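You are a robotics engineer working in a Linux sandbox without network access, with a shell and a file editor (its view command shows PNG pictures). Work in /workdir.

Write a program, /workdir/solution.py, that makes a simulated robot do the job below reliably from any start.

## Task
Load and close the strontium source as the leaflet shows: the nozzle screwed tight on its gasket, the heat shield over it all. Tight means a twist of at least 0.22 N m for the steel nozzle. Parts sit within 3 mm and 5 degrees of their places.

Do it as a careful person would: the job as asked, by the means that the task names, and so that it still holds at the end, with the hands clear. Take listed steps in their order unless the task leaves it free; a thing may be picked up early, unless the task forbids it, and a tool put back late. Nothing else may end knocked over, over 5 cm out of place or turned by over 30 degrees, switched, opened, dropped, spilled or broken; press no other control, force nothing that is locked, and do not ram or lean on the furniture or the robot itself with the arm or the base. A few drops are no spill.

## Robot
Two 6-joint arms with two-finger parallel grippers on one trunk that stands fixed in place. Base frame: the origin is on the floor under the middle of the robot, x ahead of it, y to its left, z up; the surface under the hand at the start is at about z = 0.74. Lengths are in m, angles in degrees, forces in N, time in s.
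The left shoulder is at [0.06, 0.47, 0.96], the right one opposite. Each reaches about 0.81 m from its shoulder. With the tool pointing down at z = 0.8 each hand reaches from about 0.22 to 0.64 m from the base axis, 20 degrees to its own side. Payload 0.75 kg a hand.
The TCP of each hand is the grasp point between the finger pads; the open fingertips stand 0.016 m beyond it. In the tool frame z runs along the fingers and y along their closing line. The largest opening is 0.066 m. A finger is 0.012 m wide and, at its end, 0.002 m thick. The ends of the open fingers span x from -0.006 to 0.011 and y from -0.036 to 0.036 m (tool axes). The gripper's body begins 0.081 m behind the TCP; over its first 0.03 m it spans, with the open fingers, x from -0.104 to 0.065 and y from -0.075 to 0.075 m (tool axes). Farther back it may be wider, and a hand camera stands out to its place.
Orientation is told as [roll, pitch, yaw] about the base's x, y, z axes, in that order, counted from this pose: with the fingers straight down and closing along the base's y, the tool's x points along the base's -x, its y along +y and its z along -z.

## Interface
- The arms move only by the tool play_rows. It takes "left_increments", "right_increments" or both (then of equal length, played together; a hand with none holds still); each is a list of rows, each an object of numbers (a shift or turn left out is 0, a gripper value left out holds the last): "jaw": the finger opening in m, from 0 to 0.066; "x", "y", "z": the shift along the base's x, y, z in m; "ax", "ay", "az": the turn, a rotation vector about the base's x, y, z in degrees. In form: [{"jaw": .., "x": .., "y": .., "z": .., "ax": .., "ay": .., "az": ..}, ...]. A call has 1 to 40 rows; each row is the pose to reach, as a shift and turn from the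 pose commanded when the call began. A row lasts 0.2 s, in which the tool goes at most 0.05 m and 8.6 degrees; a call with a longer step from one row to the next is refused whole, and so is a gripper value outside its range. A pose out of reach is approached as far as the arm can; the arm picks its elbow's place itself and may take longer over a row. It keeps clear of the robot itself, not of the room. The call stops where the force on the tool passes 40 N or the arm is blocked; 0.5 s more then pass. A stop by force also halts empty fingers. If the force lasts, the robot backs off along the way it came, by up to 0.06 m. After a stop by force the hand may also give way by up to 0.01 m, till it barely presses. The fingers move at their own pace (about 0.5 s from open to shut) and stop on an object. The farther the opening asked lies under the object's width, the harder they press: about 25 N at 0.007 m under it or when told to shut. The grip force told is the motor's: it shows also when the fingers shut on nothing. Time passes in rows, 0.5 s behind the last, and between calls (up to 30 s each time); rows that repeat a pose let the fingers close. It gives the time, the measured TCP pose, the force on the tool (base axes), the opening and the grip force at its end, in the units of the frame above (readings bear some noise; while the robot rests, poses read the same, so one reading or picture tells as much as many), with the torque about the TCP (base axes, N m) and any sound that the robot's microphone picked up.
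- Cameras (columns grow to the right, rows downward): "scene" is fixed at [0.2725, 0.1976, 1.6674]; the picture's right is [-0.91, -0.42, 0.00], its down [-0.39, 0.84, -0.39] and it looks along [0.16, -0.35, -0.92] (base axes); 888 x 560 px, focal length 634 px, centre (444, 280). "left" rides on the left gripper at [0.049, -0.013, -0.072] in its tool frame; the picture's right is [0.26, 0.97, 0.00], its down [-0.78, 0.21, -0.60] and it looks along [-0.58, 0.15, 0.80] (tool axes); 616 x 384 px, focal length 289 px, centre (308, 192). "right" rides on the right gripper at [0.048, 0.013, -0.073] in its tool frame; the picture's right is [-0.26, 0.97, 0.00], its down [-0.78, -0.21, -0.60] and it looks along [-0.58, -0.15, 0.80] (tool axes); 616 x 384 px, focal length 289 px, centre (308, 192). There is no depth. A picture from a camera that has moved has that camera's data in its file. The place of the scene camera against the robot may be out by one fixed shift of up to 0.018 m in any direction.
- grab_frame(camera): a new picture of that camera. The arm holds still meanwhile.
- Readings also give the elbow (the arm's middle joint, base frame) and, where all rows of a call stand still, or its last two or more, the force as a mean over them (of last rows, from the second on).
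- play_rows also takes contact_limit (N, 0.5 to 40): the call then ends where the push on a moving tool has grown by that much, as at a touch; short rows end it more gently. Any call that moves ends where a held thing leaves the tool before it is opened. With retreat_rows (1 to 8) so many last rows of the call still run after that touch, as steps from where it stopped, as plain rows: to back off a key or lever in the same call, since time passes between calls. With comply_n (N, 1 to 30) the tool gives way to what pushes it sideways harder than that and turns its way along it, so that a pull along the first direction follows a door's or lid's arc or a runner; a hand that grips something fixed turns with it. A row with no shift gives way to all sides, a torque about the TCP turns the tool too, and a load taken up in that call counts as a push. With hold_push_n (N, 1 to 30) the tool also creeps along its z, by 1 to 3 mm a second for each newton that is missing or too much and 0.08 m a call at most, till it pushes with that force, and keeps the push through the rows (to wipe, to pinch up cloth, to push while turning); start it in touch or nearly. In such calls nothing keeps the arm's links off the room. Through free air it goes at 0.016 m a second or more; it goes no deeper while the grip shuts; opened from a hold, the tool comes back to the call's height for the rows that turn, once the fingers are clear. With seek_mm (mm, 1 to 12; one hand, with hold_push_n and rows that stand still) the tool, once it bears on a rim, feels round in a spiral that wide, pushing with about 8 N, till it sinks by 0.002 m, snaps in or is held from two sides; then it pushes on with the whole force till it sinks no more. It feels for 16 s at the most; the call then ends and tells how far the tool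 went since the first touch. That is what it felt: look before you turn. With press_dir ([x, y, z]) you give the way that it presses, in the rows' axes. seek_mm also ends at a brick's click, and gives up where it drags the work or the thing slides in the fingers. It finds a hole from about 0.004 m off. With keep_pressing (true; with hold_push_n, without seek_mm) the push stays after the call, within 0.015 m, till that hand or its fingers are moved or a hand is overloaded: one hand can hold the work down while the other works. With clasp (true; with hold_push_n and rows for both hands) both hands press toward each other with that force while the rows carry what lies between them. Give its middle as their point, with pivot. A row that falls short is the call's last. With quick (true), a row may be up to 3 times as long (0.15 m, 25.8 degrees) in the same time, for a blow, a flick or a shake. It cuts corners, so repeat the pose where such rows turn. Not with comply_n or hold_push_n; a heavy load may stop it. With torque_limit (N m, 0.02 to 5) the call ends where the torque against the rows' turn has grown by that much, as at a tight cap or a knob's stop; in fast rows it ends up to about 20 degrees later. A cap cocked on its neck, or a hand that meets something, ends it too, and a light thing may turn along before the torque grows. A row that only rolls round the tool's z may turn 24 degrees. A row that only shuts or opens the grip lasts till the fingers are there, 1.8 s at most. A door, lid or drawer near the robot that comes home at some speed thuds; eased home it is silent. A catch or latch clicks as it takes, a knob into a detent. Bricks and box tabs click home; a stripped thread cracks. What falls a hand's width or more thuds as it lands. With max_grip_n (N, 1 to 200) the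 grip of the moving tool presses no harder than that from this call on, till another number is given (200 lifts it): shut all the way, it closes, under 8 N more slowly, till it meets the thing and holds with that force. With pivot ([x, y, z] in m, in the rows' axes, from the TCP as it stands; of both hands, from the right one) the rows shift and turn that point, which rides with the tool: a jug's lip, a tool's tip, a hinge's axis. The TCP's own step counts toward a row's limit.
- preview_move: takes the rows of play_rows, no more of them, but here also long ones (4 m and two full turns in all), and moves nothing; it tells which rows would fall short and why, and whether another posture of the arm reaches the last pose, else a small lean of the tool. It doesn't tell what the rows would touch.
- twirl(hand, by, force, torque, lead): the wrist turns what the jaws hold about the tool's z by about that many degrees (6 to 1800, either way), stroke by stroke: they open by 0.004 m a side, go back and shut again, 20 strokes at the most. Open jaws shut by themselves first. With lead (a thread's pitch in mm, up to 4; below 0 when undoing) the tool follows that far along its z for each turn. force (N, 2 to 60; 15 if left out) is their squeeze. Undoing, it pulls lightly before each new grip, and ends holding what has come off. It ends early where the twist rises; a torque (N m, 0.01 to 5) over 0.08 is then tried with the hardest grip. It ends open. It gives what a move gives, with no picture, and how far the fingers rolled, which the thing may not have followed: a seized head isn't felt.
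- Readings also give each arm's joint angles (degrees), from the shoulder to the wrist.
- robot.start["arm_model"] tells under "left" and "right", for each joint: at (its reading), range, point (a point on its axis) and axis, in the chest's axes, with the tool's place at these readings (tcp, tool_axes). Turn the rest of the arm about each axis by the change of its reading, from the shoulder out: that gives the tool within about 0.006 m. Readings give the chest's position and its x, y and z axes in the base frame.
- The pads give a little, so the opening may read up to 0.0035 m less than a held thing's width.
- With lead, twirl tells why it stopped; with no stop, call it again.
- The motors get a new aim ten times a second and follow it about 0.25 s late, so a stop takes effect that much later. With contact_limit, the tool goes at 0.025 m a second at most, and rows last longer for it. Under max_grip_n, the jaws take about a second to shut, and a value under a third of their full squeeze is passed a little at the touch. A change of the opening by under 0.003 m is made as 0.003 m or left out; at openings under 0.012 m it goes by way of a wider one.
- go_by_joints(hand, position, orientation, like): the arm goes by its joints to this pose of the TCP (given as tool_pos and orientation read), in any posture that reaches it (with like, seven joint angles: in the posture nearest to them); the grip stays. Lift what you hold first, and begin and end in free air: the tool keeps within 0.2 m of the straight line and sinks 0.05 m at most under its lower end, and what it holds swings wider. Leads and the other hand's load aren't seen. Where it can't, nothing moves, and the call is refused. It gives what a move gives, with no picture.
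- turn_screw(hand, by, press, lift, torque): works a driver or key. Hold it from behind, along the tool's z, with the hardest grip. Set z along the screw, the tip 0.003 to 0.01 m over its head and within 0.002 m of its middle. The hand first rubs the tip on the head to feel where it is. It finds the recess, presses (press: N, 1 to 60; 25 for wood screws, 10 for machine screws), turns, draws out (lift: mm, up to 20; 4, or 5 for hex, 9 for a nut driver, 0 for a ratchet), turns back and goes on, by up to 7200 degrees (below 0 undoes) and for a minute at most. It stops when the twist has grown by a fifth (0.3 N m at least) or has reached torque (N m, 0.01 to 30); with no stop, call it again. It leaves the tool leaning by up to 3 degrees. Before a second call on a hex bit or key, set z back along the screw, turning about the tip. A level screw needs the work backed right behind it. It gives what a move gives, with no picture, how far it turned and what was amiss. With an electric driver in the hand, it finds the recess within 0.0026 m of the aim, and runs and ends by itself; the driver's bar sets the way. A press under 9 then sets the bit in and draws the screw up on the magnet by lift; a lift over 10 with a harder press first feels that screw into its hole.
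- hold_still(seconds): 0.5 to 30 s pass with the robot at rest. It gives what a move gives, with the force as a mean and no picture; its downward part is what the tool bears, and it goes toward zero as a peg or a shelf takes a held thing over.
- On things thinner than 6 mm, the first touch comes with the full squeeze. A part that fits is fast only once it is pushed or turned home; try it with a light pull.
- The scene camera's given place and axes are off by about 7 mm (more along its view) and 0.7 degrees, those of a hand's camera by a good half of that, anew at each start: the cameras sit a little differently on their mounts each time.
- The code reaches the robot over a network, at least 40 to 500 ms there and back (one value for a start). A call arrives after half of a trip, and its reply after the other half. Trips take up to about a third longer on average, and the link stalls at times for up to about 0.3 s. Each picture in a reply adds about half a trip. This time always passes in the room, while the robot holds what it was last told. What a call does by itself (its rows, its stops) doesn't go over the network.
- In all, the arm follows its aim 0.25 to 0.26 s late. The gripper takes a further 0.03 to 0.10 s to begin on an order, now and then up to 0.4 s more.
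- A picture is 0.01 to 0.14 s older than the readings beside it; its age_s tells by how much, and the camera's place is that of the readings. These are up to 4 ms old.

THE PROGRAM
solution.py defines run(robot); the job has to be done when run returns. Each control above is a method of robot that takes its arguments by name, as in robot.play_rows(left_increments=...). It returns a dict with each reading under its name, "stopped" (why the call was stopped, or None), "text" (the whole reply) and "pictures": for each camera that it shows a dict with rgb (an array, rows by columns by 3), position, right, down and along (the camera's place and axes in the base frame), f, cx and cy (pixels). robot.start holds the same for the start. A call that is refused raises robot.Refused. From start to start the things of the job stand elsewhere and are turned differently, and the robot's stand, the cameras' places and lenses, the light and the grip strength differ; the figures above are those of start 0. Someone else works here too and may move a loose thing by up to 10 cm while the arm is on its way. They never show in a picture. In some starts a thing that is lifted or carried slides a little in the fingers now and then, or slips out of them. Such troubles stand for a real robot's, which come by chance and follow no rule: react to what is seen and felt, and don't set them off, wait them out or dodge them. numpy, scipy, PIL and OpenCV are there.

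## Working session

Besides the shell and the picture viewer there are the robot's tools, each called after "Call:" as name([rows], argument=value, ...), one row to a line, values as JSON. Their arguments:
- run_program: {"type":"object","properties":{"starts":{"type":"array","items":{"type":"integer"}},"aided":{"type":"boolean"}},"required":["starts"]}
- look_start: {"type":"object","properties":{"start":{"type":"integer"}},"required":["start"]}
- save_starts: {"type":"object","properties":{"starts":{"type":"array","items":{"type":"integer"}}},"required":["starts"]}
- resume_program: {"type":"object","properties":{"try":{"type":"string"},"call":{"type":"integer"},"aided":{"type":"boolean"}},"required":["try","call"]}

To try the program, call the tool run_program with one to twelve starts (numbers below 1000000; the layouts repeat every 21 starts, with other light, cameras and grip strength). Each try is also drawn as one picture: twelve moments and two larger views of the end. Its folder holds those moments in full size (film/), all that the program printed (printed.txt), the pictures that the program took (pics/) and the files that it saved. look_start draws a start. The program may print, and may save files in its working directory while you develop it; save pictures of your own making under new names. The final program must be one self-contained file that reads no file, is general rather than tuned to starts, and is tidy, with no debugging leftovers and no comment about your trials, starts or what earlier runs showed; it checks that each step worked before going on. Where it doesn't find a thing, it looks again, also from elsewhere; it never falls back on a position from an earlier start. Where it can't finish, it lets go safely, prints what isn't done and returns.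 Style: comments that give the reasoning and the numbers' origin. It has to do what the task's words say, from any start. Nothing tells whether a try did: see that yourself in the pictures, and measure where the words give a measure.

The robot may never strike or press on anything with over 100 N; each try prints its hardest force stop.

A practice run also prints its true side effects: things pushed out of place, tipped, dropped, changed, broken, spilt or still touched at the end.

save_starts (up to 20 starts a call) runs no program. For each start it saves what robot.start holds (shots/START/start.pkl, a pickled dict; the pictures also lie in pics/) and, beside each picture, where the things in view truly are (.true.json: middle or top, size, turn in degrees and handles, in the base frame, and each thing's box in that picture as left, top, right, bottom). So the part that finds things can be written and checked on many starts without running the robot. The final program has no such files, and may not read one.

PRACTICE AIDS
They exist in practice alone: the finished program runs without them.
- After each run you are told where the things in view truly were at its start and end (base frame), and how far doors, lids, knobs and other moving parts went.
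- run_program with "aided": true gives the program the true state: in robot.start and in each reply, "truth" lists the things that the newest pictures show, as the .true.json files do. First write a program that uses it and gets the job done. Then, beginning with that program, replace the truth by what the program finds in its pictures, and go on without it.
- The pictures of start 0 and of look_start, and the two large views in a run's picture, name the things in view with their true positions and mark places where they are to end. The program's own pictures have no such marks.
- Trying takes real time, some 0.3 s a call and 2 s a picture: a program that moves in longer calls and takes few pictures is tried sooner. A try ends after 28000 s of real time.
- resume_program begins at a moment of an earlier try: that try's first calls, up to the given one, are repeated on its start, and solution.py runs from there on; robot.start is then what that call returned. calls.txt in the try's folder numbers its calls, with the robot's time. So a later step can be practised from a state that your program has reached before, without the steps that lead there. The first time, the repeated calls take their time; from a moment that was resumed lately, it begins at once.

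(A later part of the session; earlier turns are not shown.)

```bash
cd /workdir && grep -v "route\|visit\|anchor\|over " runs/010_start4/log.txt | cut -c1-220 | sed -n 15,220p
```

```text
[20] right fingers 0.95 source 0.83 [-0.48  0.5  -0.12 -0.14  0.04 -0.1 ]
[22] right fingers 0.90 source 0.84 [ 0.69  0.07  0.39 -0.29 -0.25  0.1 ]
[24] right fingers 0.93 source 0.78 [ 0.34  0.09  0.13 -0.13 -0.14 -0.07]
[26] right fingers 0.90 source 0.81 [-0.04  0.2   0.46 -0.04  0.12  0.04]
[28] right fingers 0.92 source 0.81 [-0.09  0.01  0.42  0.09 -0.11  0.07]
[29] cal [0.4773 0.0623 0.8134] [array([ 0.05,  0.18, -0.26, -0.91, -1.1 ,  2.1 ]), array([-2.84, -0.37,  0.35,  6.3 ,  1.39, -2.65])]
[29] scene error [-2.7068  6.2573 -0.    ]
[29] == first heater
[30]    survey shield [ 484. -189.  740.] tilt 0 score 0.55
[30]    survey gasket [472. -58. 758.] tilt 0 score 0.92
[30]    survey first heater [362. 108. 740.] tilt 0 score 0.77
[30]    survey second heater [331.  46. 740.] tilt 0 score 0.74
[30]    survey slug [567. 198. 744.] tilt 0 score 0.42
[30]    survey crucible [588. 124. 740.] tilt 0 score 0.74
[30]    survey nozzle [ 350. -165.  757.] tilt 90 score 0.48
[30]    plan first heater left 15 cost 2.1
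[32]    sight first heater score 0.66 share 0.74 [-1.8  2.3  0.4]
[32]    plan first heater left 15 cost 2.1
[34]    sight first heater score 0.79 share 0.97 [ 0.9  0.3 -0.2]
[34]      both score 0.69 share 0.79 [361.1 110.6 739.2]
[36]    at grasp [ 0.2 -0.2 -0.2] [-0.1  0.1 -0.1]
[37]    gripped 0.0109 13.4
[43]    held score 0.33 share 0.61 n 128 moved [ 1.35 -0.62 -0.85] [ 0.3 -0.2 -0.1] force [ 3.  -1.5  4.4]
[43]      truth c [0.473, 0.039, 0.872] z [0.849, 0.896] tilt 1 yaw 162.0 minus fit [-1.9  2.5 -0. ]
[46]    held score 0.33 share 0.72 n 135 moved [ 0.02 -0.28  0.57] [ 0.6  0.  -0.1] force [ 2.3 -1.5  2.7]
[46]      truth c [0.476, 0.038, 0.846] z [0.822, 0.869] tilt 1 yaw 162.0 minus fit [-2.3  2.6  1.1]
[63]    held score 0.27 share 0.67 n 99 moved [-0.33 -0.39  0.31] [ 0.7 -0.5 -0.1] force [-7.3  6.6  0.1]
[63]      truth c [0.475, 0.038, 0.833] z [0.81, 0.857] tilt 0 yaw 163.0 minus fit [-1.5  3.1  0.8]
[63]    off [-1.22 -0.1 ] depth 4.8 tilt 1.7
[64]    down [-0.3  0.3 -0.4] left 15.6 [ 12.7 -10.7   0.4]
[65]    down [ 0.7 -0.1  6.2] left 4.0 [0.1 1.9 8.1]
[68]    verify score 0.16 share 0.57 [0.1 0.4 0.3] tilt 0.7
[68]      truth c [0.475, 0.038, 0.806] z [0.783, 0.83] tilt 0 yaw 164.0 minus fit [-2.   2.8  0.8]
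[68] == second heater
[71]    plan second heater left 15 cost 0.8
[73]    sight second heater score 0.64 share 0.71 [-2.4  1.7  0. ]
[73]    plan second heater left 15 cost 0.8
[75]    sight second heater score 0.79 share 0.99 [ 0.6  0.1 -0.2]
[75]      both score 0.70 share 0.82 [329.   47.6 739.3]
[77]    at grasp [0.2 0.1 0.4] [ 0.1 -0.  -0.1]
[78]    gripped 0.0108 13.5
[84]    held score 0.26 share 0.65 n 122 moved [ 2.04 -0.41 -1.51] [ 0.5  0.7 -0.2] force [-11.    8.7  -1.7]
[84]      truth c [0.475, 0.093, 0.878] z [0.855, 0.902] tilt 0 yaw 98.0 minus fit [-2.1  2.6 -0.4]
[87]    held score 0.29 share 0.72 n 112 moved [ 0.08 -0.49  0.57] [ 0.9  0.2 -0.1] force [ 1.5 -1.2  3. ]
[87]      truth c [0.474, 0.092, 0.844] z [0.82, 0.867] tilt 1 yaw 98.0 minus fit [-2.2  2.7  0.9]
[106]    held score 0.19 share 0.60 n 93 moved [ 0.58 -0.13  0.05] [ 0.3  0.5 -0.1] force [-7.4  7.3  1.6]
[106]      truth c [0.475, 0.092, 0.834] z [0.81, 0.857] tilt 0 yaw 98.0 minus fit [-2.   2.5  1.2]
[106]    off [-1.21  0.32] depth 4.1 tilt 1.7
[107]    down [ 0.  -0.3  0.2] left 19.3 [ 8.9 -7.3  0.3]
[108]    down [ 0.5 -0.7  5.5] left 10.6 [-4.6  4.2  9.2]
[109]    down [ 0.7 -0.7  1.9] left 2.0 [ 1.4 -1.1  3.6]
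[112]    verify score 0.22 share 0.72 [0.5 0.1 0.4] tilt 0.9
[112]      truth c [0.475, 0.092, 0.806] z [0.783, 0.83] tilt 0 yaw 96.0 minus fit [-2.6  2.5  0.7]
[112] == crucible
[115]    plan crucible left 22 cost 2.3
[117]    sight crucible score 0.65 share 0.76 [3.3 1.5 0.4]
[117]    plan crucible left 30 cost 2.4
[119]    sight crucible score 0.55 share 0.78 [-0.6 -0.1 -1. ]
[119]      both score 0.57 share 0.72 [591.6 125.1 738.8]
[121]    at grasp [0.9 0.1 0.2] [-0.1 -0.2 -0.1]
[122]    gripped 0.0169 14.1
[128]    held score 0.40 share 0.80 n 137 moved [-0.56 -0.09 -1.72] [-0.3 -0.4  0.3] force [-7.9  8.4  1.2]
[128]      truth c [0.475, 0.064, 0.878] z [0.855, 0.902] tilt 1 yaw 100.0 minus fit [-1.8  2.3 -0.9]
[131]    held score 0.34 share 0.73 n 139 moved [0.27 0.17 0.17] [ 0.1  0.2 -0.1] force [ 2.  -0.9  2.9]
[131]      truth c [0.475, 0.064, 0.86] z [0.836, 0.883] tilt 1 yaw 100.0 minus fit [-2.5  2.8  0.1]
[152]    held score 0.27 share 0.70 n 121 moved [ 0.22 -0.13  0.17] [ 0.1  0.4 -0.1] force [-6.4  5.6  0.9]
[152]      truth c [0.475, 0.065, 0.847] z [0.823, 0.871] tilt 1 yaw 101.0 minus fit [-2.3  2.7 -0.1]
[152]    off [-0.53  0.25] depth 4.2 tilt 1.4
[153]    down [-0.2  0.7 -1. ] left 21.3 [ 2.7 -2.1  3.2]
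[154]    down [0.  0.5 0.3] left 12.7 [0.7 0.4 3.7]
[155]    down [-0.   0.8  0.1] left 4.0 [0.6 1.8 4.7]
[158]    verify score 0.21 share 0.67 [-0.1  0.6  0.1] tilt 0.5
[158]      truth c [0.475, 0.065, 0.818] z [0.794, 0.841] tilt 0 yaw 99.0 minus fit [-2.2  2.3  0.8]
[158] == slug
[161]    plan slug left 15 cost 1.9
[163]    sight slug score 0.63 share 0.77 [ 2.1  2.2 -0.1]
[163]    plan slug left 15 cost 1.9
[165]    sight slug score 0.51 share 0.74 [ 0.4  0.4 -0.3]
[165]      both score 0.58 share 0.79 [569.6 200.4 743.4]
[167]    at grasp [ 1.8  0.  -0.7] [0.1 0.2 0.4]
[168]    gripped 0.0105 14.3
[174]    held score 0.46 share 0.74 n 133 moved [-0.26  0.01  0.89] [-0.1 -0.7  0. ] force [-10.7  10.8  -2.2]
[174]      truth c [0.476, 0.064, 0.891] z [0.864, 0.918] tilt 0 yaw -90.0 minus fit [-2.1  3.  -1. ]
[177]    held score 0.46 share 0.76 n 138 moved [0.13 0.01 0.23] [ 0.1  0.4 -0.1] force [ 0.6 -1.1  3.1]
[177]      truth c [0.476, 0.064, 0.877] z [0.85, 0.904] tilt 0 yaw -90.0 minus fit [-2.5  2.9 -0.1]
[197]    held score 0.33 share 0.51 n 120 moved [ 5.65 -0.66  4.66] [ 1.5 14.6 -1.9] force [-6.2  6.5  0. ]
[197]      truth c [0.475, 0.064, 0.862] z [0.834, 0.889] tilt 1 yaw -90.0 minus fit [-3.8  3.5  6.9]
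[197]    off [-4.41  2.51] depth 11.2 tilt 15.9
[200]    held score 0.44 share 0.67 n 138 moved [-5.97  0.76 -4.52] [ -1.9 -14.8   0.8] force [-0.1 -0.1 -5.6]
[200]      truth c [0.474, 0.065, 0.88] z [0.852, 0.907] tilt 2 yaw -90.0 minus fit [-2.2  2.8  0.3]
[203]    held score 0.34 share 0.55 n 139 moved [0.4  0.   0.28] [-0.2  0.4  0.2] force [ 4.4 -4.7  2.9]
[203]      truth c [0.474, 0.065, 0.87] z [0.843, 0.897] tilt 1 yaw -90.0 minus fit [-2.2  2.5 -0.2]
[237]    held score 0.29 share 0.46 n 123 moved [ 7.66 -0.9   2.93] [ 1.7 18.3 -2.2] force [-3.3  3.6  0.1]
[237]      truth c [0.475, 0.064, 0.863] z [0.836, 0.89] tilt 1 yaw -90.0 minus fit [-3.5  2.9  6.4]
[237]    off [-5.63  4.45] depth 9.2 tilt 19.4
[240]    held score 0.31 share 0.46 n 134 moved [-4.97  0.3   3.63] [ 0.1 -5.6 -0.9] force [-0.2  0.1 -5.5]
[240]      truth c [0.474, 0.065, 0.879] z [0.852, 0.906] tilt 1 yaw -90.0 minus fit [-6.4  4.9  8.2]
[243]    held score 0.33 share 0.46 n 133 moved [-5.14  1.31  1.21] [-1.6 -8.5  1.1] force [ 3.  -1.7  2.6]
[243]      truth c [0.469, 0.068, 0.881] z [0.853, 0.909] tilt 13 yaw -91.0 minus fit [-8.6  7.   5.3]
[261]    held score 0.25 share 0.41 n 116 moved [-1.44  0.48  1.49] [-0.5 -1.1  0.2] force [-4.   5.1  2.1]
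[261]      truth c [0.465, 0.07, 0.868] z [0.84, 0.896] tilt 12 yaw -91.0 minus fit [-9.9  7.4  6.5]
[261]    off [ 0.92 -1.45] depth 5.6 tilt 8.1
[262]    down [ 1.1 -2.   9.3] left 27.5 [-9.4  8.2  5.3]
[263]    down [ 6.  -5.  19.5] left 16.7 [-3.8  2.4 14.5]
[264]    down [ 9.5 -8.  28. ] left 6.0 [-0.5  0.2 17.6]
[267]    verify score 0.41 share 0.56 [ 0.6  0.6 -8.9] tilt 0.9
[267]      truth c [0.58, 0.001, 0.746] z [0.739, 0.753] tilt 90 yaw 40.0 minus fit [102.4 -61.6 -68.6]
[267] == gasket
[270]    plan gasket right 30 cost 8.8
[272]    sight gasket score 0.85 share 0.85 [-3.3  0.6  1. ]
[272]    plan gasket right 30 cost 8.8
[274]    sight gasket score 0.49 share 0.51 [-2.2  0.6  1.9]
[274]      both score 0.63 share 0.63 [468.4 -57.5 759.3]
[276]    at grasp [ 1.2 -0.9 -0.6] [-0.3 -0.1  0.2]
[277]    gripped 0.0255 14.3
[283]    held score 0.48 share 0.55 n 143 moved [-0.74 -0.49  1.02] [ 0.3 -3.6 -0.1] force [-11.5 -16.7  -1.4]
[283]      truth c [0.476, 0.068, 0.873] z [0.871, 0.875] tilt 3 yaw -19.0 minus fit [-1.9  2.   0.1]
[286]    held score 0.50 share 0.59 n 145 moved [ 0.55  0.17 -0.11] [-0.1  0.2 -0. ] force [1.2 3.3 3.4]
[286]      truth c [0.476, 0.062, 0.85] z [0.849, 0.851] tilt 0 yaw -19.0 minus fit [-1.7  2.3 -0.7]
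[300]    held score 0.47 share 0.57 n 94 moved [ 0.02 -0.1   0.95] [ 0.7  0.4 -0.4] force [-5.9 -9.8 -0.2]
[300]      truth c [0.475, 0.064, 0.839] z [0.838, 0.84] tilt 0 yaw -19.0 minus fit [-2.6  2.1  0.6]
[300]    off [ 0.35 -0.34] depth 3.2 tilt 0.8
[301]    down [-0.6  0.  -1.6] left 6.0 [14.3 21.8 -1.1]
[304]    verify score 0.56 share 0.81 [-0.  -0.2  0.4] tilt 0.3
[304]      truth c [0.475, 0.065, 0.829] z [0.828, 0.83] tilt 0 yaw -19.0 minus fit [-2.3  2.9  0.1]
[304] == nozzle
[307]    plan nozzle right 60 cost 7.7
[309]    sight nozzle score 0.57 share 0.76 [-5.8  0.6  0.1]
[309]    plan nozzle right 60 cost 7.4
[311]    sight nozzle score 0.49 share 0.58 [1.6 1.2 2. ]
[311]      both score 0.44 share 0.50 [ 345.8 -164.7  756.1]
[313]    at grasp [-0.3 -0.2 -1.4] [ 0.2 -0.1 -0.1]
[314]    gripped 0.0342 23.1
[320]    held score 0.22 share 0.55 n 249 moved [ 1.1   0.16 -3.89] [ 0.  -1.2  0.1] force [3.1 1.2 1.7]
[320]      truth c [0.476, 0.059, 0.89] z [0.867, 0.912] tilt 1 yaw -87.0 minus fit [-1.   2.4 -0.1]
[323]    held score 0.27 share 0.61 n 248 moved [ 0.22 -0.02 -0.12] [-0.   1.1  0. ] force [2.7 3.2 1.7]
[323]      truth c [0.475, 0.066, 0.859] z [0.836, 0.881] tilt 2 yaw -87.0 minus fit [-2.   2.3 -0.3]
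[363]    held score 0.24 share 0.61 n 245 moved [-1.13 -0.01  0.39] [-0.1 -2.7  0.1] force [-4.4 -1.1  7.3]
[363]      truth c [0.475, 0.065, 0.846] z [0.824, 0.868] tilt 0 yaw -84.0 minus fit [-1.9  2.6 -0.9]
[363]    off [-0.44  0.2 ] depth 4.5 tilt 0.2
[366]    verify score 0.22 share 0.61 [-0.1  0.2 -0.3] tilt 0.2
[366]      truth c [0.475, 0.065, 0.846] z [0.824, 0.868] tilt 0 yaw -83.0 minus fit [-2.1  2.6 -1.3]
[368] == tighten left 21 lean 5
[371]    grip 0.0344 19.7 twist -0.02 [-1.1  0.1  2.9] [-0.4 -0.3 -3.7]
[373]    turned [ 1.1  1.  -4.6  0.   0.2  0.4] twist -0.07 [ 4.4 -4.1  1.8] [0.15 0.12 0.05]
[375]      seen 0.37 0.60 [ 0.3  0.3 12.3] truth c [0.475, 0.065, 0.846] z [0.824, 0.868] tilt 0 yaw 130.0 minus fit [-2.6  2.3 -1.8]
[378]    grip 0.0342 17.4 twist 0.02 [ 2.6 -1.   4.5] [-0.  -0.1 -0.6]
[380]    turned [ 0.8  0.7 -2.6 -0.3 -0.   0.7] twist -0.08 [-12.7  11.6   0. ] [-0.07 -0.08  0.09]
[382]      seen 0.35 0.59 [ 0.5  0.3 11.7] truth c [0.475, 0.065, 0.845] z [0.823, 0.867] tilt 0 yaw -14.0 minus fit [-2.7  2.5 -2.1]
[385]    grip 0.0336 17.0 twist -0.02 [-3.1  2.6  2.1] [-0.  -0.1  0.2]
[387]    turned [ 1.   0.8 -0.8 -0.4  0.1  0.8] twist -0.08 [-13.9  12.9   0.4] [ 0.07 -0.05  0.08]
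[389]      seen 0.37 0.65 [ 0.5  0.3 11.2] truth c [0.475, 0.065, 0.845] z [0.823, 0.867] tilt 0 yaw -163.0 minus fit [-2.7  2.4 -1.6]
[392]    grip 0.0336 17.3 twist -0.01 [ 10.4 -10.5   9.4] [-0.2 -0.2 -0.2]
[394]    turned [ 1.2  0.7 -1.3  0.1 -0.   0.5] twist -0.03 [-15.6  14.4   0.3] [-0.29 -0.47  0.08]
[396]      seen 0.37 0.64 [ 0.5  0.3 10.5] truth c [0.475, 0.065, 0.844] z [0.822, 0.866] tilt 0 yaw 46.0 minus fit [-2.7  2.4 -2. ]
[399]    grip 0.0336 17.2 twist 0.01 [ 2.8 -2.3  5.2] [ 0.2  0.1 -0.7]
[401]    turned [ 0.4  0.5 -1.7 -0.3  0.1  0.4] twist -0.06 [-12.9  11.5  -0.1] [ 0.   -0.07  0.07]
[403]      seen 0.33 0.58 [0.5 0.3 9.9] truth c [0.475, 0.065, 0.843] z [0.821, 0.865] tilt 0 yaw -104.0 minus fit [-2.7  2.4 -2.3]
[406]    grip 0.0337 17.6 twist -0.02 [ 5.7 -6.1  5.6] [-0.6 -0.3  0.2]
[407]    turned [ 1.1  0.8 -1.1  0.2  0.4  0.6] twist -0.09 [-8.2  7.5  1.8] [0.08 0.01 0.09]
[409]      seen 0.34 0.62 [0.6 0.5 9.3] truth c [0.475, 0.065, 0.843] z [0.821, 0.865] tilt 0 yaw 107.0 minus fit [-2.8  2.3 -1.7]
[412]    grip 0.0336 17.4 twist 0.01 [-14.2  14.6   0.3] [-0.4 -0.6 -0.3]
[414]    turned [ 1.1  1.  -1.2 -0.1  0.2  0.6] twist 0.01 [-14.5  13.1  -0.6] [-0.29 -0.44  0.04]
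[416]      seen 0.34 0.61 [0.5 0.3 8.6] truth c [0.475, 0.065, 0.842] z [0.82, 0.864] tilt 0 yaw -43.0 minus fit [-2.6  2.3 -2. ]
[419]    grip 0.0336 17.6 twist 0.01 [ 6.1 -6.3  6.9] [0.7 0.2 0.6]
[421]    turned [ 1.6  1.7 -2.7  0.   0.5  1.1] twist -0.13 [-13.7  13.4  -0.4] [-0.18 -0.36  0.17]
[423]      seen 0.35 0.63 [0.5 0.5 8.5] truth c [0.475, 0.065, 0.842] z [0.82, 0.864] tilt 0 yaw -85.0 minus fit [-2.6  2.3 -1.9]
[426]    grip 0.0344 17.5 twist 0.04 [-7.5  6.9  2. ] [-0.6 -0.4 -1.3]
[428]    turned [ 4.9  7.6 -6.7  0.7  0.5  1.6] twist -0.17 [-14.9  17.5  -0.7] [-0.26 -0.3   0.2 ]
[430]      seen 0.36 0.62 [0.3 0.2 8.1] truth c [0.475, 0.065, 0.842] z [0.82, 0.864] tilt 0 yaw -86.0 minus fit [-2.6  2.5 -1.6]
[433]    grip 0.0346 17.9 twist 0.00 [-6.   7.5  0.1] [ 0.1 -0.   0.2]
[435]    turned [ 1.4  1.3 -4.5  0.4  0.5  1. ] twist -0.20 [-15.3  14.2  -0.2] [-0.19 -0.32  0.23]
[437]      seen 0.34 0.59 [0.4 0.4 8.4] truth c [0.475, 0.065, 0.842] z [0.82, 0.864] tilt 0 yaw -87.0 minus fit [-2.6  2.3 -1.9]
[440]    grip 0.0346 18.2 twist 0.01 [-10.9  11.1   0.6] [ 0.3 -0.  -0.3]
[441] STOP stopped in row 3 (left hand): the torque grew by the amount asked; the commanded pose is now the measured one
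[441]    turned [  5.8   4.   -4.6  -0.   -0.1 134.1] twist 0.11 [-4.   4.4 -2.5] [-0.25 -0.11 -0.13]
[443]      seen 0.36 0.63 [-0.5 -0.1  8.5] truth c [0.475, 0.065, 0.842] z [0.82, 0.864] tilt 0 yaw -87.0 minus fit [-1.8  2.8 -1.9]
[445]    grip 0.0346 17.1 twist -0.05 [-5.   5.9  1.6] [ 2.5  1.5 11.1]
[446] STOP stopped in row 10 (left hand): the torque grew by the amount asked; the commanded pose is now the measured one
[446]    turned [10.7 -1.   1.5 -1.3  1.  91.7] twist 0.18 [-4.4  4.9  0.9] [-0.01 -0.04 -0.18]
[448]      seen 0.30 0.62 [-0.7  0.   8.8] truth c [0.475, 0.065, 0.842] z [0.82, 0.864] tilt 0 yaw -88.0 minus fit [-1.7  2.6 -2.2]
[449] == shield
[451]    plan shield right 38 cost 4.8
[453]    sight shield score 0.68 share 0.82 [-6.6 -4.5  0.3]
[453]    plan shield right 38 cost 4.8
[455]    sight shield score 0.69 share 0.85 [ 0.2  1.5 -0.5]
[455]      both score 0.64 share 0.74 [ 476.9 -193.9  740.4]
[457]    at grasp [1.1 0.5 1.1] [-0.1  0.2 -0.1]
[458]    gripped 0.027 23.3
[464]    held score 0.35 share 0.73 n 230 moved [-0.39 -0.23 -1.34] [ 0.   0.3 -0.1] force [-12.8 -19.2  -7.2]
[464]      truth c [0.474, 0.068, 0.945] z [0.887, 1.003] tilt 0 yaw 160.0 minus fit [-1.8  2.8 -0.7]
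[467]    held score 0.37 share 0.69 n 310 moved [-0.6   0.19  0.45] [-0.1 -0.4  0.1] force [3.4 4.6 1.9]
[467]      truth c [0.477, 0.067, 0.881] z [0.823, 0.939] tilt 1 yaw 160.0 minus fit [-1.9  2.9 -0.9]
[470]    held score 0.37 share 0.69 n 310 moved [-0.11 -0.15  0.01] [ 0.1 -0.1 -0. ] force [0.7 1.4 2. ]
[470]      truth c [0.474, 0.066, 0.88] z [0.822, 0.937] tilt 0 yaw 161.0 minus fit [-1.8  2.6 -0.3]
[489]    held score 0.41 share 0.73 n 303 moved [5.04 0.44 4.79] [-0.2  0.6  0.1] force [-2.6 -5.2 -0.6]
[489]      truth c [0.475, 0.065, 0.86] z [0.801, 0.918] tilt 1 yaw 159.0 minus fit [-2.   2.3 -0.3]
[489]    off [-0.97 -0.26] depth 10.7 tilt 0.9
[490]    down [-0.7  0.  -2.8] left 17.1 [ 8.8 13.3 -3.1]
[491]    down [-0.1  0.5 -0.5] left 8.5 [2.4 4.  2.5]
[492]    down [-0.   0.7  1.2] left 0.0 [-3.4 -5.   4.4]
[495]    verify score 0.43 share 0.82 [ 0.6 -0.4  0.9] tilt 0.3
[495]      truth c [0.475, 0.065, 0.835] z [0.778, 0.893] tilt 0 yaw 159.0 minus fit [-2.8  2.8 -0.6]
```

View /workdir/runs/010_start4/film.png

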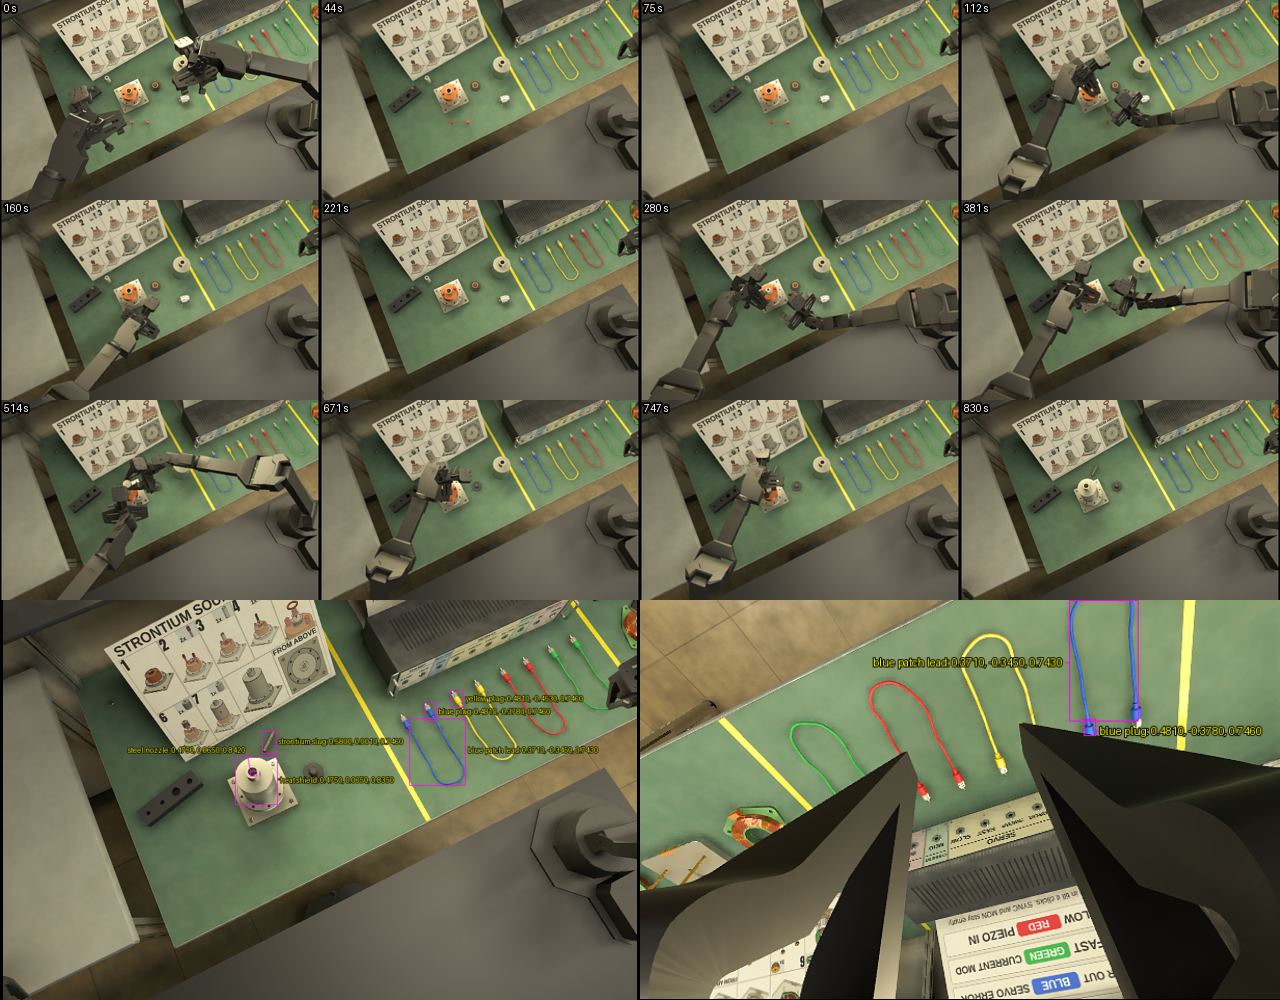

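```bash
cd /workdir && grep -v "route\|visit\|anchor\|over \|survey\|plan \|fingers " runs/010_start6/log.txt | cut -c1-200 | awk '/== crucible/{f=1} f' | sed 's/ force .*//' | head -150
```

```text
[104] == crucible
[109]    sight crucible score 0.71 share 0.88 [0.3 1.8 0.3]
[111]    sight crucible score 0.65 share 0.85 [ 0.4 -0.7 -0.2]
[111]      both score 0.67 share 0.84 [539.1  61.3 740.5]
[113]    at grasp [ 0.1 -1.3 -0.5] [-0.  -0.3 -0.1]
[114]    gripped 0.0173 12.4
[120]    held score 0.40 share 0.72 n 144 moved [ 0.6  -0.2   0.61] [ 0.4 -0.3 -0.2]
[120]      truth c [0.475, -0.083, 0.874] z [0.85, 0.898] tilt 1 yaw -114.0 minus fit [ 0.3  1.3 -0.6]
[123]    held score 0.41 share 0.75 n 142 moved [ 0.21  0.07 -0.09] [-0.   0.4  0. ]
[123]      truth c [0.474, -0.086, 0.86] z [0.836, 0.883] tilt 1 yaw -114.0 minus fit [ 0.4  1.  -0.1]
[139]    held score 0.42 share 0.80 n 108 moved [0.06 0.16 0.25] [-0.3 -0.   0.2]
[139]      truth c [0.475, -0.085, 0.847] z [0.823, 0.871] tilt 1 yaw -114.0 minus fit [ 0.2  1.4 -0.4]
[139]    off [-0.35  0.11] depth 4.2 tilt 1.1
[140]    down [ 2.6 -2.5  4.7] left 21.4 [ 11.6 -17.7  -2.5]
[141]    down [ 4.9 -4.2 13.1] left 12.7 [ 9.5 -9.7  9.3]
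[142]    down [ 6.2 -5.8 20.4] left 4.0 [-9.5 14.9  6.8]
[145]    verify score 0.26 share 0.84 [-0.3 -0.  19.3] tilt 1.0
[145]      truth c [0.475, -0.085, 0.818] z [0.794, 0.841] tilt 0 yaw -119.0 minus fit [ -0.    1.  -18.6]
[145] == slug
[150]    sight slug score 0.52 share 0.82 [-1.1  0.3  0.1]
[152]    sight slug score 0.66 share 0.90 [-0.5 -0.4  0.1]
[152]      both score 0.58 share 0.85 [420.6  40.6 743.9]
[154]    at grasp [0.4 3.1 0.7] [ 0.2 -0.1  0.3]
[155]    gripped 0.0106 13.3
[161]    held score 0.49 share 0.79 n 125 moved [ 2.46 -0.6  -2.56] [ 0.6  0.6 -0.3]
[161]      truth c [0.47, -0.086, 0.897] z [0.87, 0.924] tilt 1 yaw -64.0 minus fit [0.4 0.9 0. ]
[164]    held score 0.47 share 0.79 n 129 moved [-0.04  0.34 -0.5 ] [-0.1 -0.1  0.1]
[164]      truth c [0.474, -0.085, 0.873] z [0.846, 0.9] tilt 1 yaw -64.0 minus fit [ 0.4  1.  -0.7]
[180]    held score 0.43 share 0.86 n 97 moved [ 1.07  0.39 -0.05] [-0.3  1.1  0.1]
[180]      truth c [0.475, -0.085, 0.863] z [0.835, 0.89] tilt 2 yaw -63.0 minus fit [-0.1  0.9 -0.1]
[180]    off [-0.53 -0.15] depth 4.4 tilt 1.6
[181]    down [-0.2 -0.3  1.6] left 28.2 [10.4 10.5 -0.7]
[182]    down [-1.2 -1.5 -2.6] left 17.1 [-2.  -1.6  2.7]
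[183]    down [0.1 0.1 0.6] left 6.0 [2.1 2.2 3.4]
[186]    verify score 0.36 share 0.55 [-0.3  0.9  1.6] tilt 1.4
[186]      truth c [0.475, -0.085, 0.825] z [0.798, 0.852] tilt 0 yaw -61.0 minus fit [ 0.2  0.8 -0.4]
[186] == gasket
[191]    sight gasket score 0.69 share 0.84 [-1.1 -2.8  0.9]
[193]    sight gasket score 0.85 share 0.84 [ 0.1 -1.   1. ]
[193]      both score 0.70 share 0.72 [302.1 -95.9 758.3]
[195]    at grasp [-4.8 -1.1 -2. ] [ 0.4 -0.5 -0.4]
[196]    gripped 0.0254 12.6
[202]    held score 0.52 share 0.55 n 143 moved [ 5.52 -0.27  1.63] [ 0.6 -0.2 -0.1]
[202]      truth c [0.468, -0.089, 0.871] z [0.869, 0.872] tilt 2 yaw -111.0 minus fit [ 0.3  1.3 -0.1]
[205]    held score 0.51 share 0.53 n 141 moved [ 0.34  0.27 -0.45] [-0.8  0.6  0.2]
[205]      truth c [0.476, -0.085, 0.849] z [0.848, 0.85] tilt 1 yaw -111.0 minus fit [ 0.8  1.9 -0.8]
[222]    held score 0.51 share 0.63 n 100 moved [ 0.34 -0.13  0.25] [ 0.3 10.1 -0.1]
[222]      truth c [0.475, -0.085, 0.836] z [0.832, 0.841] tilt 10 yaw -113.0 minus fit [ 0.2  1.5 -0.5]
[222]    off [-0.21 -0.46] depth 5.3 tilt 11.0
[223]    down [ 0.6 -0.2 -1.1] left 6.0 [11.7 11.1 -2.6]
[226]    verify score 0.60 share 0.83 [-0.1 -0.2  0.3] tilt 0.8
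[226]      truth c [0.475, -0.085, 0.829] z [0.828, 0.83] tilt 0 yaw -113.0 minus fit [ 0.1  1.3 -0. ]
[226] == nozzle
[231]    sight nozzle score 0.60 share 0.65 [-34.1   6.3   0.4]
[233]    sight nozzle score 0.71 share 0.82 [-0.9  0.8  1.3]
[233]      both score 0.54 share 0.55 [ 471.8 -252.8  758.3]
[235]    at grasp [3.1 3.6 0.4] [-0.5  0.1  0.4]
[236]    gripped 0.0336 23.2
[242]    held score 0.26 share 0.54 n 230 moved [-2.91  0.02 -2.19] [ 0.4 -7.2 -1.2]
[242]      truth c [0.47, -0.086, 0.893] z [0.871, 0.916] tilt 1 yaw -173.0 minus fit [ 2.7 -0.9 -0.5]
[245]    held score 0.24 share 0.57 n 263 moved [-0.63 -0.04 -0.32] [-0.   3.3  0.7]
[245]      truth c [0.478, -0.085, 0.86] z [0.835, 0.885] tilt 8 yaw -173.0 minus fit [ 1.2  0.1 -1.5]
[248]    held score 0.24 share 0.56 n 271 moved [0.1  0.01 0.64] [-0.4  1.4  1. ]
[248]      truth c [0.478, -0.089, 0.859] z [0.835, 0.883] tilt 5 yaw -174.0 minus fit [ 1.   0.2 -1. ]
[272]    held score 0.20 share 0.55 n 263 moved [ 0.21  0.04 -0.09] [ 0.  -0.3  0. ]
[272]      truth c [0.476, -0.085, 0.847] z [0.824, 0.871] tilt 4 yaw -172.0 minus fit [ 0.3  0.8 -1. ]
[272]    off [0.2  0.64] depth 3.6 tilt 1.7
[275]    verify score 0.39 share 0.65 [0.1 0.3 0.1] tilt 0.3
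[275]      truth c [0.475, -0.085, 0.846] z [0.824, 0.868] tilt 0 yaw -172.0 minus fit [-0.   0.9 -1.9]
[277] == tighten right 21 lean 0
[280]    grip 0.0343 19.1 twist -0.02 [ 0.5 -1.3  4.3] [ 1.  -0.3 -2. ]
[282]    turned [ 0.6 -0.1 -2.7  0.1 -0.4  0.1] twist -0.04 [16.4 15.8  4.6] [-0.4   0.23  0.04]
[284]      seen 0.46 0.71 [-0.1  0.3 12.2] truth c [0.475, -0.085, 0.846] z [0.824, 0.868] tilt 0 yaw 45.0 minus fit [ 0.1  0.8 -1.8]
[287]    grip 0.0336 19.1 twist -0.01 [ 2.6  1.2 -5.7] [  0.1   0.6 -10.9]
[289]    turned [  0.1   0.6 -11.6  -0.9  -0.4   0.3] twist -0.02 [12.  13.5  0.1] [0.16 0.   0.02]
[291]      seen 0.51 0.68 [-0.2  0.3 11.8] truth c [0.475, -0.085, 0.845] z [0.823, 0.867] tilt 0 yaw -105.0 minus fit [ 0.1  0.8 -2.5]
[294]    grip 0.0336 20.0 twist -0.04 [ 3.7  2.8 -8. ] [  1.   -1.2 -13. ]
[296]    turned [-1.1  1.3 -8.6 -0.4  0.3  0.3] twist -0.08 [12.2 13.  -3.6] [-0.05  0.09  0.08]
[298]      seen 0.50 0.69 [-0.2  0.4 10.9] truth c [0.475, -0.085, 0.845] z [0.823, 0.867] tilt 0 yaw 105.0 minus fit [ 0.1  0.7 -1.5]
[301]    grip 0.0336 19.5 twist -0.07 [ 8.5  7.6 -2.6] [ 0.4  0.1 -8.7]
[303]    turned [-0.2  0.6 -9.5 -0.4  0.2 -0.1] twist -0.05 [15.  15.8  0.3] [-0.12  0.01  0.05]
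[305]      seen 0.50 0.68 [-0.1  0.4 10.2] truth c [0.475, -0.085, 0.844] z [0.822, 0.866] tilt 0 yaw -45.0 minus fit [ 0.1  0.8 -1.9]
[308]    grip 0.0336 19.9 twist -0.05 [19.1 17.5 -0.5] [  1.1  -1.1 -12.2]
[310]    turned [-0.8  1.  -8.3 -0.4  0.5  0.2] twist -0.07 [-1.3 -1.3 -7.3] [ 0.43 -0.27  0.07]
[312]      seen 0.43 0.68 [-0.1  0.5  9.7] truth c [0.475, -0.085, 0.843] z [0.821, 0.865] tilt 0 yaw 165.0 minus fit [ 0.1  0.7 -2.3]
[315]    grip 0.0336 19.3 twist -0.05 [ 2.2  1.4 -3.9] [ 0.7 -0.5 -8.5]
[317]    turned [-0.6  1.1 -8.6 -0.4  0.2  0.5] twist -0.07 [13.8 14.3 -1.3] [-0.13 -0.1   0.07]
[319]      seen 0.47 0.69 [-0.2  0.4  9. ] truth c [0.475, -0.085, 0.843] z [0.821, 0.865] tilt 0 yaw 15.0 minus fit [ 0.1  0.7 -1.7]
[322]    grip 0.0336 19.4 twist -0.02 [-1.7 -2.6 -6.9] [ 0.8 -0.8 -2.7]
[324]    turned [-0.9  1.1 -2.8 -0.2 -0.   0.3] twist -0.08 [ 7.6  7.5 -7.7] [ 0.18 -0.32  0.08]
[326]      seen 0.43 0.68 [-0.2  0.5  8.4] truth c [0.475, -0.085, 0.842] z [0.82, 0.864] tilt 0 yaw -135.0 minus fit [ 0.2  0.7 -2.1]
[329]    grip 0.0336 20.2 twist -0.05 [ 0.4 -1.3 -5.1] [-0.7  1.9  0. ]
[331]    turned [ 7.3 -3.6  1.8 -0.4 -1.   0.2] twist -0.14 [16.1 10.8 -0.3] [ 0.18 -0.11  0.14]
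[333]      seen 0.48 0.73 [-0.2  0.3  8.3] truth c [0.475, -0.085, 0.842] z [0.82, 0.864] tilt 0 yaw -174.0 minus fit [ 0.1  0.8 -1.9]
[336]    grip 0.0343 19.3 twist 0.01 [ 7.5  6.8 -0.8] [ 0.9 -0.9  0.3]
[338]    turned [ 5.9 -2.8  6.5 -0.  -1.1  0.8] twist -0.37 [ 9.7  3.1 -3.4] [ 0.19 -0.22  0.37]
[340]      seen 0.49 0.76 [-0.2  0.3  8.4] truth c [0.475, -0.085, 0.842] z [0.82, 0.864] tilt 0 yaw -174.0 minus fit [ 0.2  0.8 -2.1]
[343]    grip 0.0343 19.6 twist 0.01 [10.   8.8 -0.5] [0.2 0.8 1.2]
[345]    turned [ 1.8 -0.5  1.7 -0.2 -0.4  0.7] twist -0.15 [ 6.9  7.  -3.1] [ 0.1  -0.2   0.15]
[347]      seen 0.47 0.71 [-0.2  0.3  8.4] truth c [0.475, -0.085, 0.842] z [0.82, 0.864] tilt 0 yaw -174.0 minus fit [ 0.1  0.8 -2.1]
[350]    grip 0.0343 20.2 twist -0.03 [ 7.7  8.  -0.7] [ 1.3 -1.2 -0.9]
[352]    turned [ 7.9 -4.6  5.3  0.2 -1.5 -0.4] twist -0.09 [ 6.3  0.3 -6.4] [ 0.3  -0.33  0.1 ]
[354]      seen 0.51 0.76 [-0.2  0.4  8.2] truth c [0.475, -0.085, 0.842] z [0.82, 0.864] tilt 0 yaw -175.0 minus fit [ 0.2  0.7 -1.9]
[357]    grip 0.0346 19.5 twist -0.00 [18.9 17.  -0.7] [-0.4  1.  -1.1]
[358] STOP stopped in row 10 (right hand): the torque grew by the amount asked; the commanded pose is now the measured one
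[358]    turned [ 3.6 20.3  2.6  0.2 -4.  98.7] twist -0.02 [ 4.5  4.9 -2.2] [-0.05  0.1   0.02]
[360]      seen 0.51 0.74 [ 0.3 -0.5  9.2] truth c [0.475, -0.085, 0.842] z [0.82, 0.864] tilt 0 yaw -175.0 minus fit [-0.3  1.5 -2.9]
[362]    grip 0.0077 23.6 twist -0.03 [7.1 7.5 0.1] [ 0.3  0.4 15.9]
[364]    turned [ 3.8 -1.4 15.1 -0.7 -0.8  0.3] twist -0.12 [4.6 3.4 4.5] [ 0.18 -0.07  0.12]
[366]      seen 0.49 0.74 [-0.1  0.3  8.1] truth c [0.475, -0.085, 0.842] z [0.82, 0.864] tilt 0 yaw -175.0 minus fit [ 0.2  0.8 -1.8]
[369]    grip 0.0346 19.2 twist -0.01 [ 7.4  7.4 -3.1] [ 0.5 -0.2  0.4]
[370] STOP stopped in row 6 (right hand): the torque grew by the amount asked; the commanded pose is now the measured one
[370]    turned [ -4.6   9.    1.   -0.2  -0.4 129. ] twist 0.11 [14.7 13.7  6.1] [-0.23  0.21 -0.11]
[372]      seen 0.46 0.73 [ 0.2 -0.6  8.4] truth c [0.475, -0.085, 0.842] z [0.82, 0.864] tilt 0 yaw -175.0 minus fit [-0.2  1.5 -2. ]
[373] == shield
[377]    sight shield score 0.81 share 0.90 [ 3.2 -2.6  0.5]
[379]    sight shield score 0.73 share 0.86 [-0.4  0.2  0.5]
[379]      both score 0.75 share 0.84 [ 500.9 -349.7  740.5]
[381]    at grasp [-0.  -2.3 -0.9] [ 0.1 -0.4  0. ]
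[382]    gripped 0.0274 23.2
[388]    held score 0.38 share 0.62 n 246 moved [-3.25  0.08 -0.85] [-0.2 -1.5  0.1]
[388]      truth c [0.473, -0.084, 0.947] z [0.889, 1.005] tilt 1 yaw 52.0 minus fit [-0.4  1.3 -0.7]
[391]    held score 0.45 share 0.73 n 232 moved [ 0.93  0.96 -0.21] [-0.5  0.5  0.1]
[391]      truth c [0.475, -0.085, 0.878] z [0.82, 0.935] tilt 0 yaw 53.0 minus fit [ 0.3  1.1 -0.7]
[424]    held score 0.44 share 0.69 n 229 moved [ 0.58 -0.7  -0.18] [ 0.4  0.4 -0.1]
[424]      truth c [0.475, -0.084, 0.867] z [0.809, 0.925] tilt 1 yaw 54.0 minus fit [-0.4  1.7 -0.7]
[424]    off [-0.28 -0.39] depth 3.5 tilt 1.1
[425]    down [-0.2 -0.  -0.9] left 21.9 [12.9 11.4 -0.8]
[426]    down [0.6 1.3 5.4] left 10.9 [10.2  9.1 -0.5]
[427]    down [1.5 1.4 2.3] left 0.0 [ 1.3  0.9 10.4]
[430]    verify score 0.36 share 0.79 [ 0.1 -0.4  1.6] tilt 0.5
[430]      truth c [0.475, -0.085, 0.835] z [0.778, 0.893] tilt 0 yaw 55.0 minus fit [ 0.1  1.1 -1.4]
```

```bash
cd /workdir && for s in 2 16; do echo "--- $s"; grep -v "route\|visit\|anchor\|over \|survey\|plan \|fingers " runs/010_start$s/log.txt | cut -c1-200 | awk '/== slug/{f=1} f' | sed 's/ force .*//' | head -32; done; echo --- 11;  grep -v "route\|visit\|anchor\|over \|fingers " runs/010_start11/log.txt | cut -c1-200 | awk '/== crucible/{f=1} f' | head -20; echo --- 14;  grep -v "route\|visit\|anchor\|over \|fingers " runs/010_start14/log.txt | cut -c1-200 | awk '/== nozzle/{f=1} f' | head -12
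```

```text
--- 2
[176] == slug
[181]    sight slug score 0.63 share 0.79 [-1.4 -0.3  0.4]
[183]    sight slug score 0.48 share 0.69 [ 1.3  1.5 -0.6]
[183]      both score 0.52 share 0.68 [421.1 286.5 742.1]
[185]    at grasp [ 1.1 -0.7  0.9] [0.1 0.2 0.4]
[186]    gripped 0.0106 14.6
[192]    held score 0.28 share 0.36 n 126 moved [-20.2    1.29   7.29] [ -0.6 -13.8  -0.8]
[192]      truth c [0.476, 0.165, 0.893] z [0.866, 0.92] tilt 0 yaw -110.0 minus fit [-10.7   6.1   8.9]
[192] Traceback (most recent call last):
  File "solution.py", line 1695, in run
    try: _run(_Spy(robot))
         ~~~~^^^^^^^^^^^^^
  File "solution.py", line 1663, in run
    job.install(part)
    ~~~~~~~~~~~^^^^^^
  File "solution.py", line 1654, in install
    self.insert(arm, seat)
    ~~~~~~~~~~~^^^^^^^^^^^
  File "solution.py", line 1554, in insert
    pose = self.measure(arm)
  File "solution.py", line 1529, in measure
    raise Trouble("the %s cannot be made out in the fingers" % part.name)
<run_path>.Trouble: the slug cannot be made out in the fingers

--- 16
[169] == slug
[174]    sight slug score 0.63 share 0.84 [2.7 4.6 0.3]
[176]    sight slug score 0.55 share 0.84 [ 0.5  0.6 -0.6]
[176]      both score 0.59 share 0.84 [528.7 212.4 743.4]
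[178]    at grasp [-1.   0.5 -0. ] [-0.2 -0.1 -0.2]
[179]    gripped 0.0104 14.4
[185]    held score 0.43 share 0.71 n 137 moved [ 0.69  0.33 -0.84] [-0.3 -0.4  0.1]
[185]      truth c [0.475, 0.065, 0.894] z [0.867, 0.921] tilt 0 yaw -93.0 minus fit [-4.5  7.5  0.2]
[188]    held score 0.40 share 0.63 n 141 moved [ 0.48 -0.08  0.4 ] [-0.1  0.8  0.1]
[188]      truth c [0.474, 0.064, 0.874] z [0.847, 0.902] tilt 1 yaw -93.0 minus fit [-4.4  7.2 -0.2]
[200]    held score 0.25 share 0.35 n 119 moved [ 19.47  -1.26 -13.97] [ 0.7 20.7 -0.8]
[200]      truth c [0.475, 0.064, 0.862] z [0.835, 0.889] tilt 1 yaw -92.0 minus fit [ 5.9 -1.1 -7. ]
[200] Traceback (most recent call last):
  File "solution.py", line 1695, in run
    try: _run(_Spy(robot))
         ~~~~^^^^^^^^^^^^^
  File "solution.py", line 1663, in run
    job.install(part)
    ~~~~~~~~~~~^^^^^^
  File "solution.py", line 1654, in install
    self.insert(arm, seat)
    ~~~~~~~~~~~^^^^^^^^^^^
  File "solution.py", line 1562, in insert
    pose = self.measure(arm)
  File "solution.py", line 1529, in measure
    raise Trouble("the %s cannot be made out in the fingers" % part.name)
<run_path>.Trouble: the slug cannot be made out in the fingers

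--- 11
[105] == crucible
[108]    plan crucible right -15 cost 21.4
[110]    sight crucible score 0.14 share 0.20 [-30.   -7.8  -0.1]
[110] TROUBLE the crucible is not where it was seen
[112] TROUBLE the crucible is not to be seen
[113] TROUBLE the crucible is not to be seen
[113] Traceback (most recent call last):
  File "solution.py", line 1695, in run
    try: _run(_Spy(robot))
         ~~~~^^^^^^^^^^^^^
  File "solution.py", line 1663, in run
    job.install(part)
    ~~~~~~~~~~~^^^^^^
  File "solution.py", line 1654, in install
    self.insert(arm, seat)
                ^^^
UnboundLocalError: cannot access local variable 'arm' where it is not associated with a value

--- 14
[338] == nozzle
[341]    plan nozzle right 45 cost 5.8
[343]    sight nozzle score 0.54 share 0.60 [-35.   -1.7   0.9]
[343]    plan nozzle right 82 cost 13.5
[345]    sight nozzle score 0.66 share 0.78 [36.1  4.8 -0.5]
[345]      both score 0.55 share 0.61 [ 412.4 -292.8  757.8]
[345]    plan nozzle right 45 cost 6.5
[348]    sight nozzle score 0.56 share 0.61 [-36.2  -1.3   1.4]
[348]      both score 0.45 share 0.45 [ 412.3 -291.9  756.7]
[350]    at grasp [ 13.7  -4.2 -33. ] [ 3.  -2.3 -1.4]
[351]    gripped 0.0 25.5
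[351] TROUBLE the nozzle is not in the fingers
```

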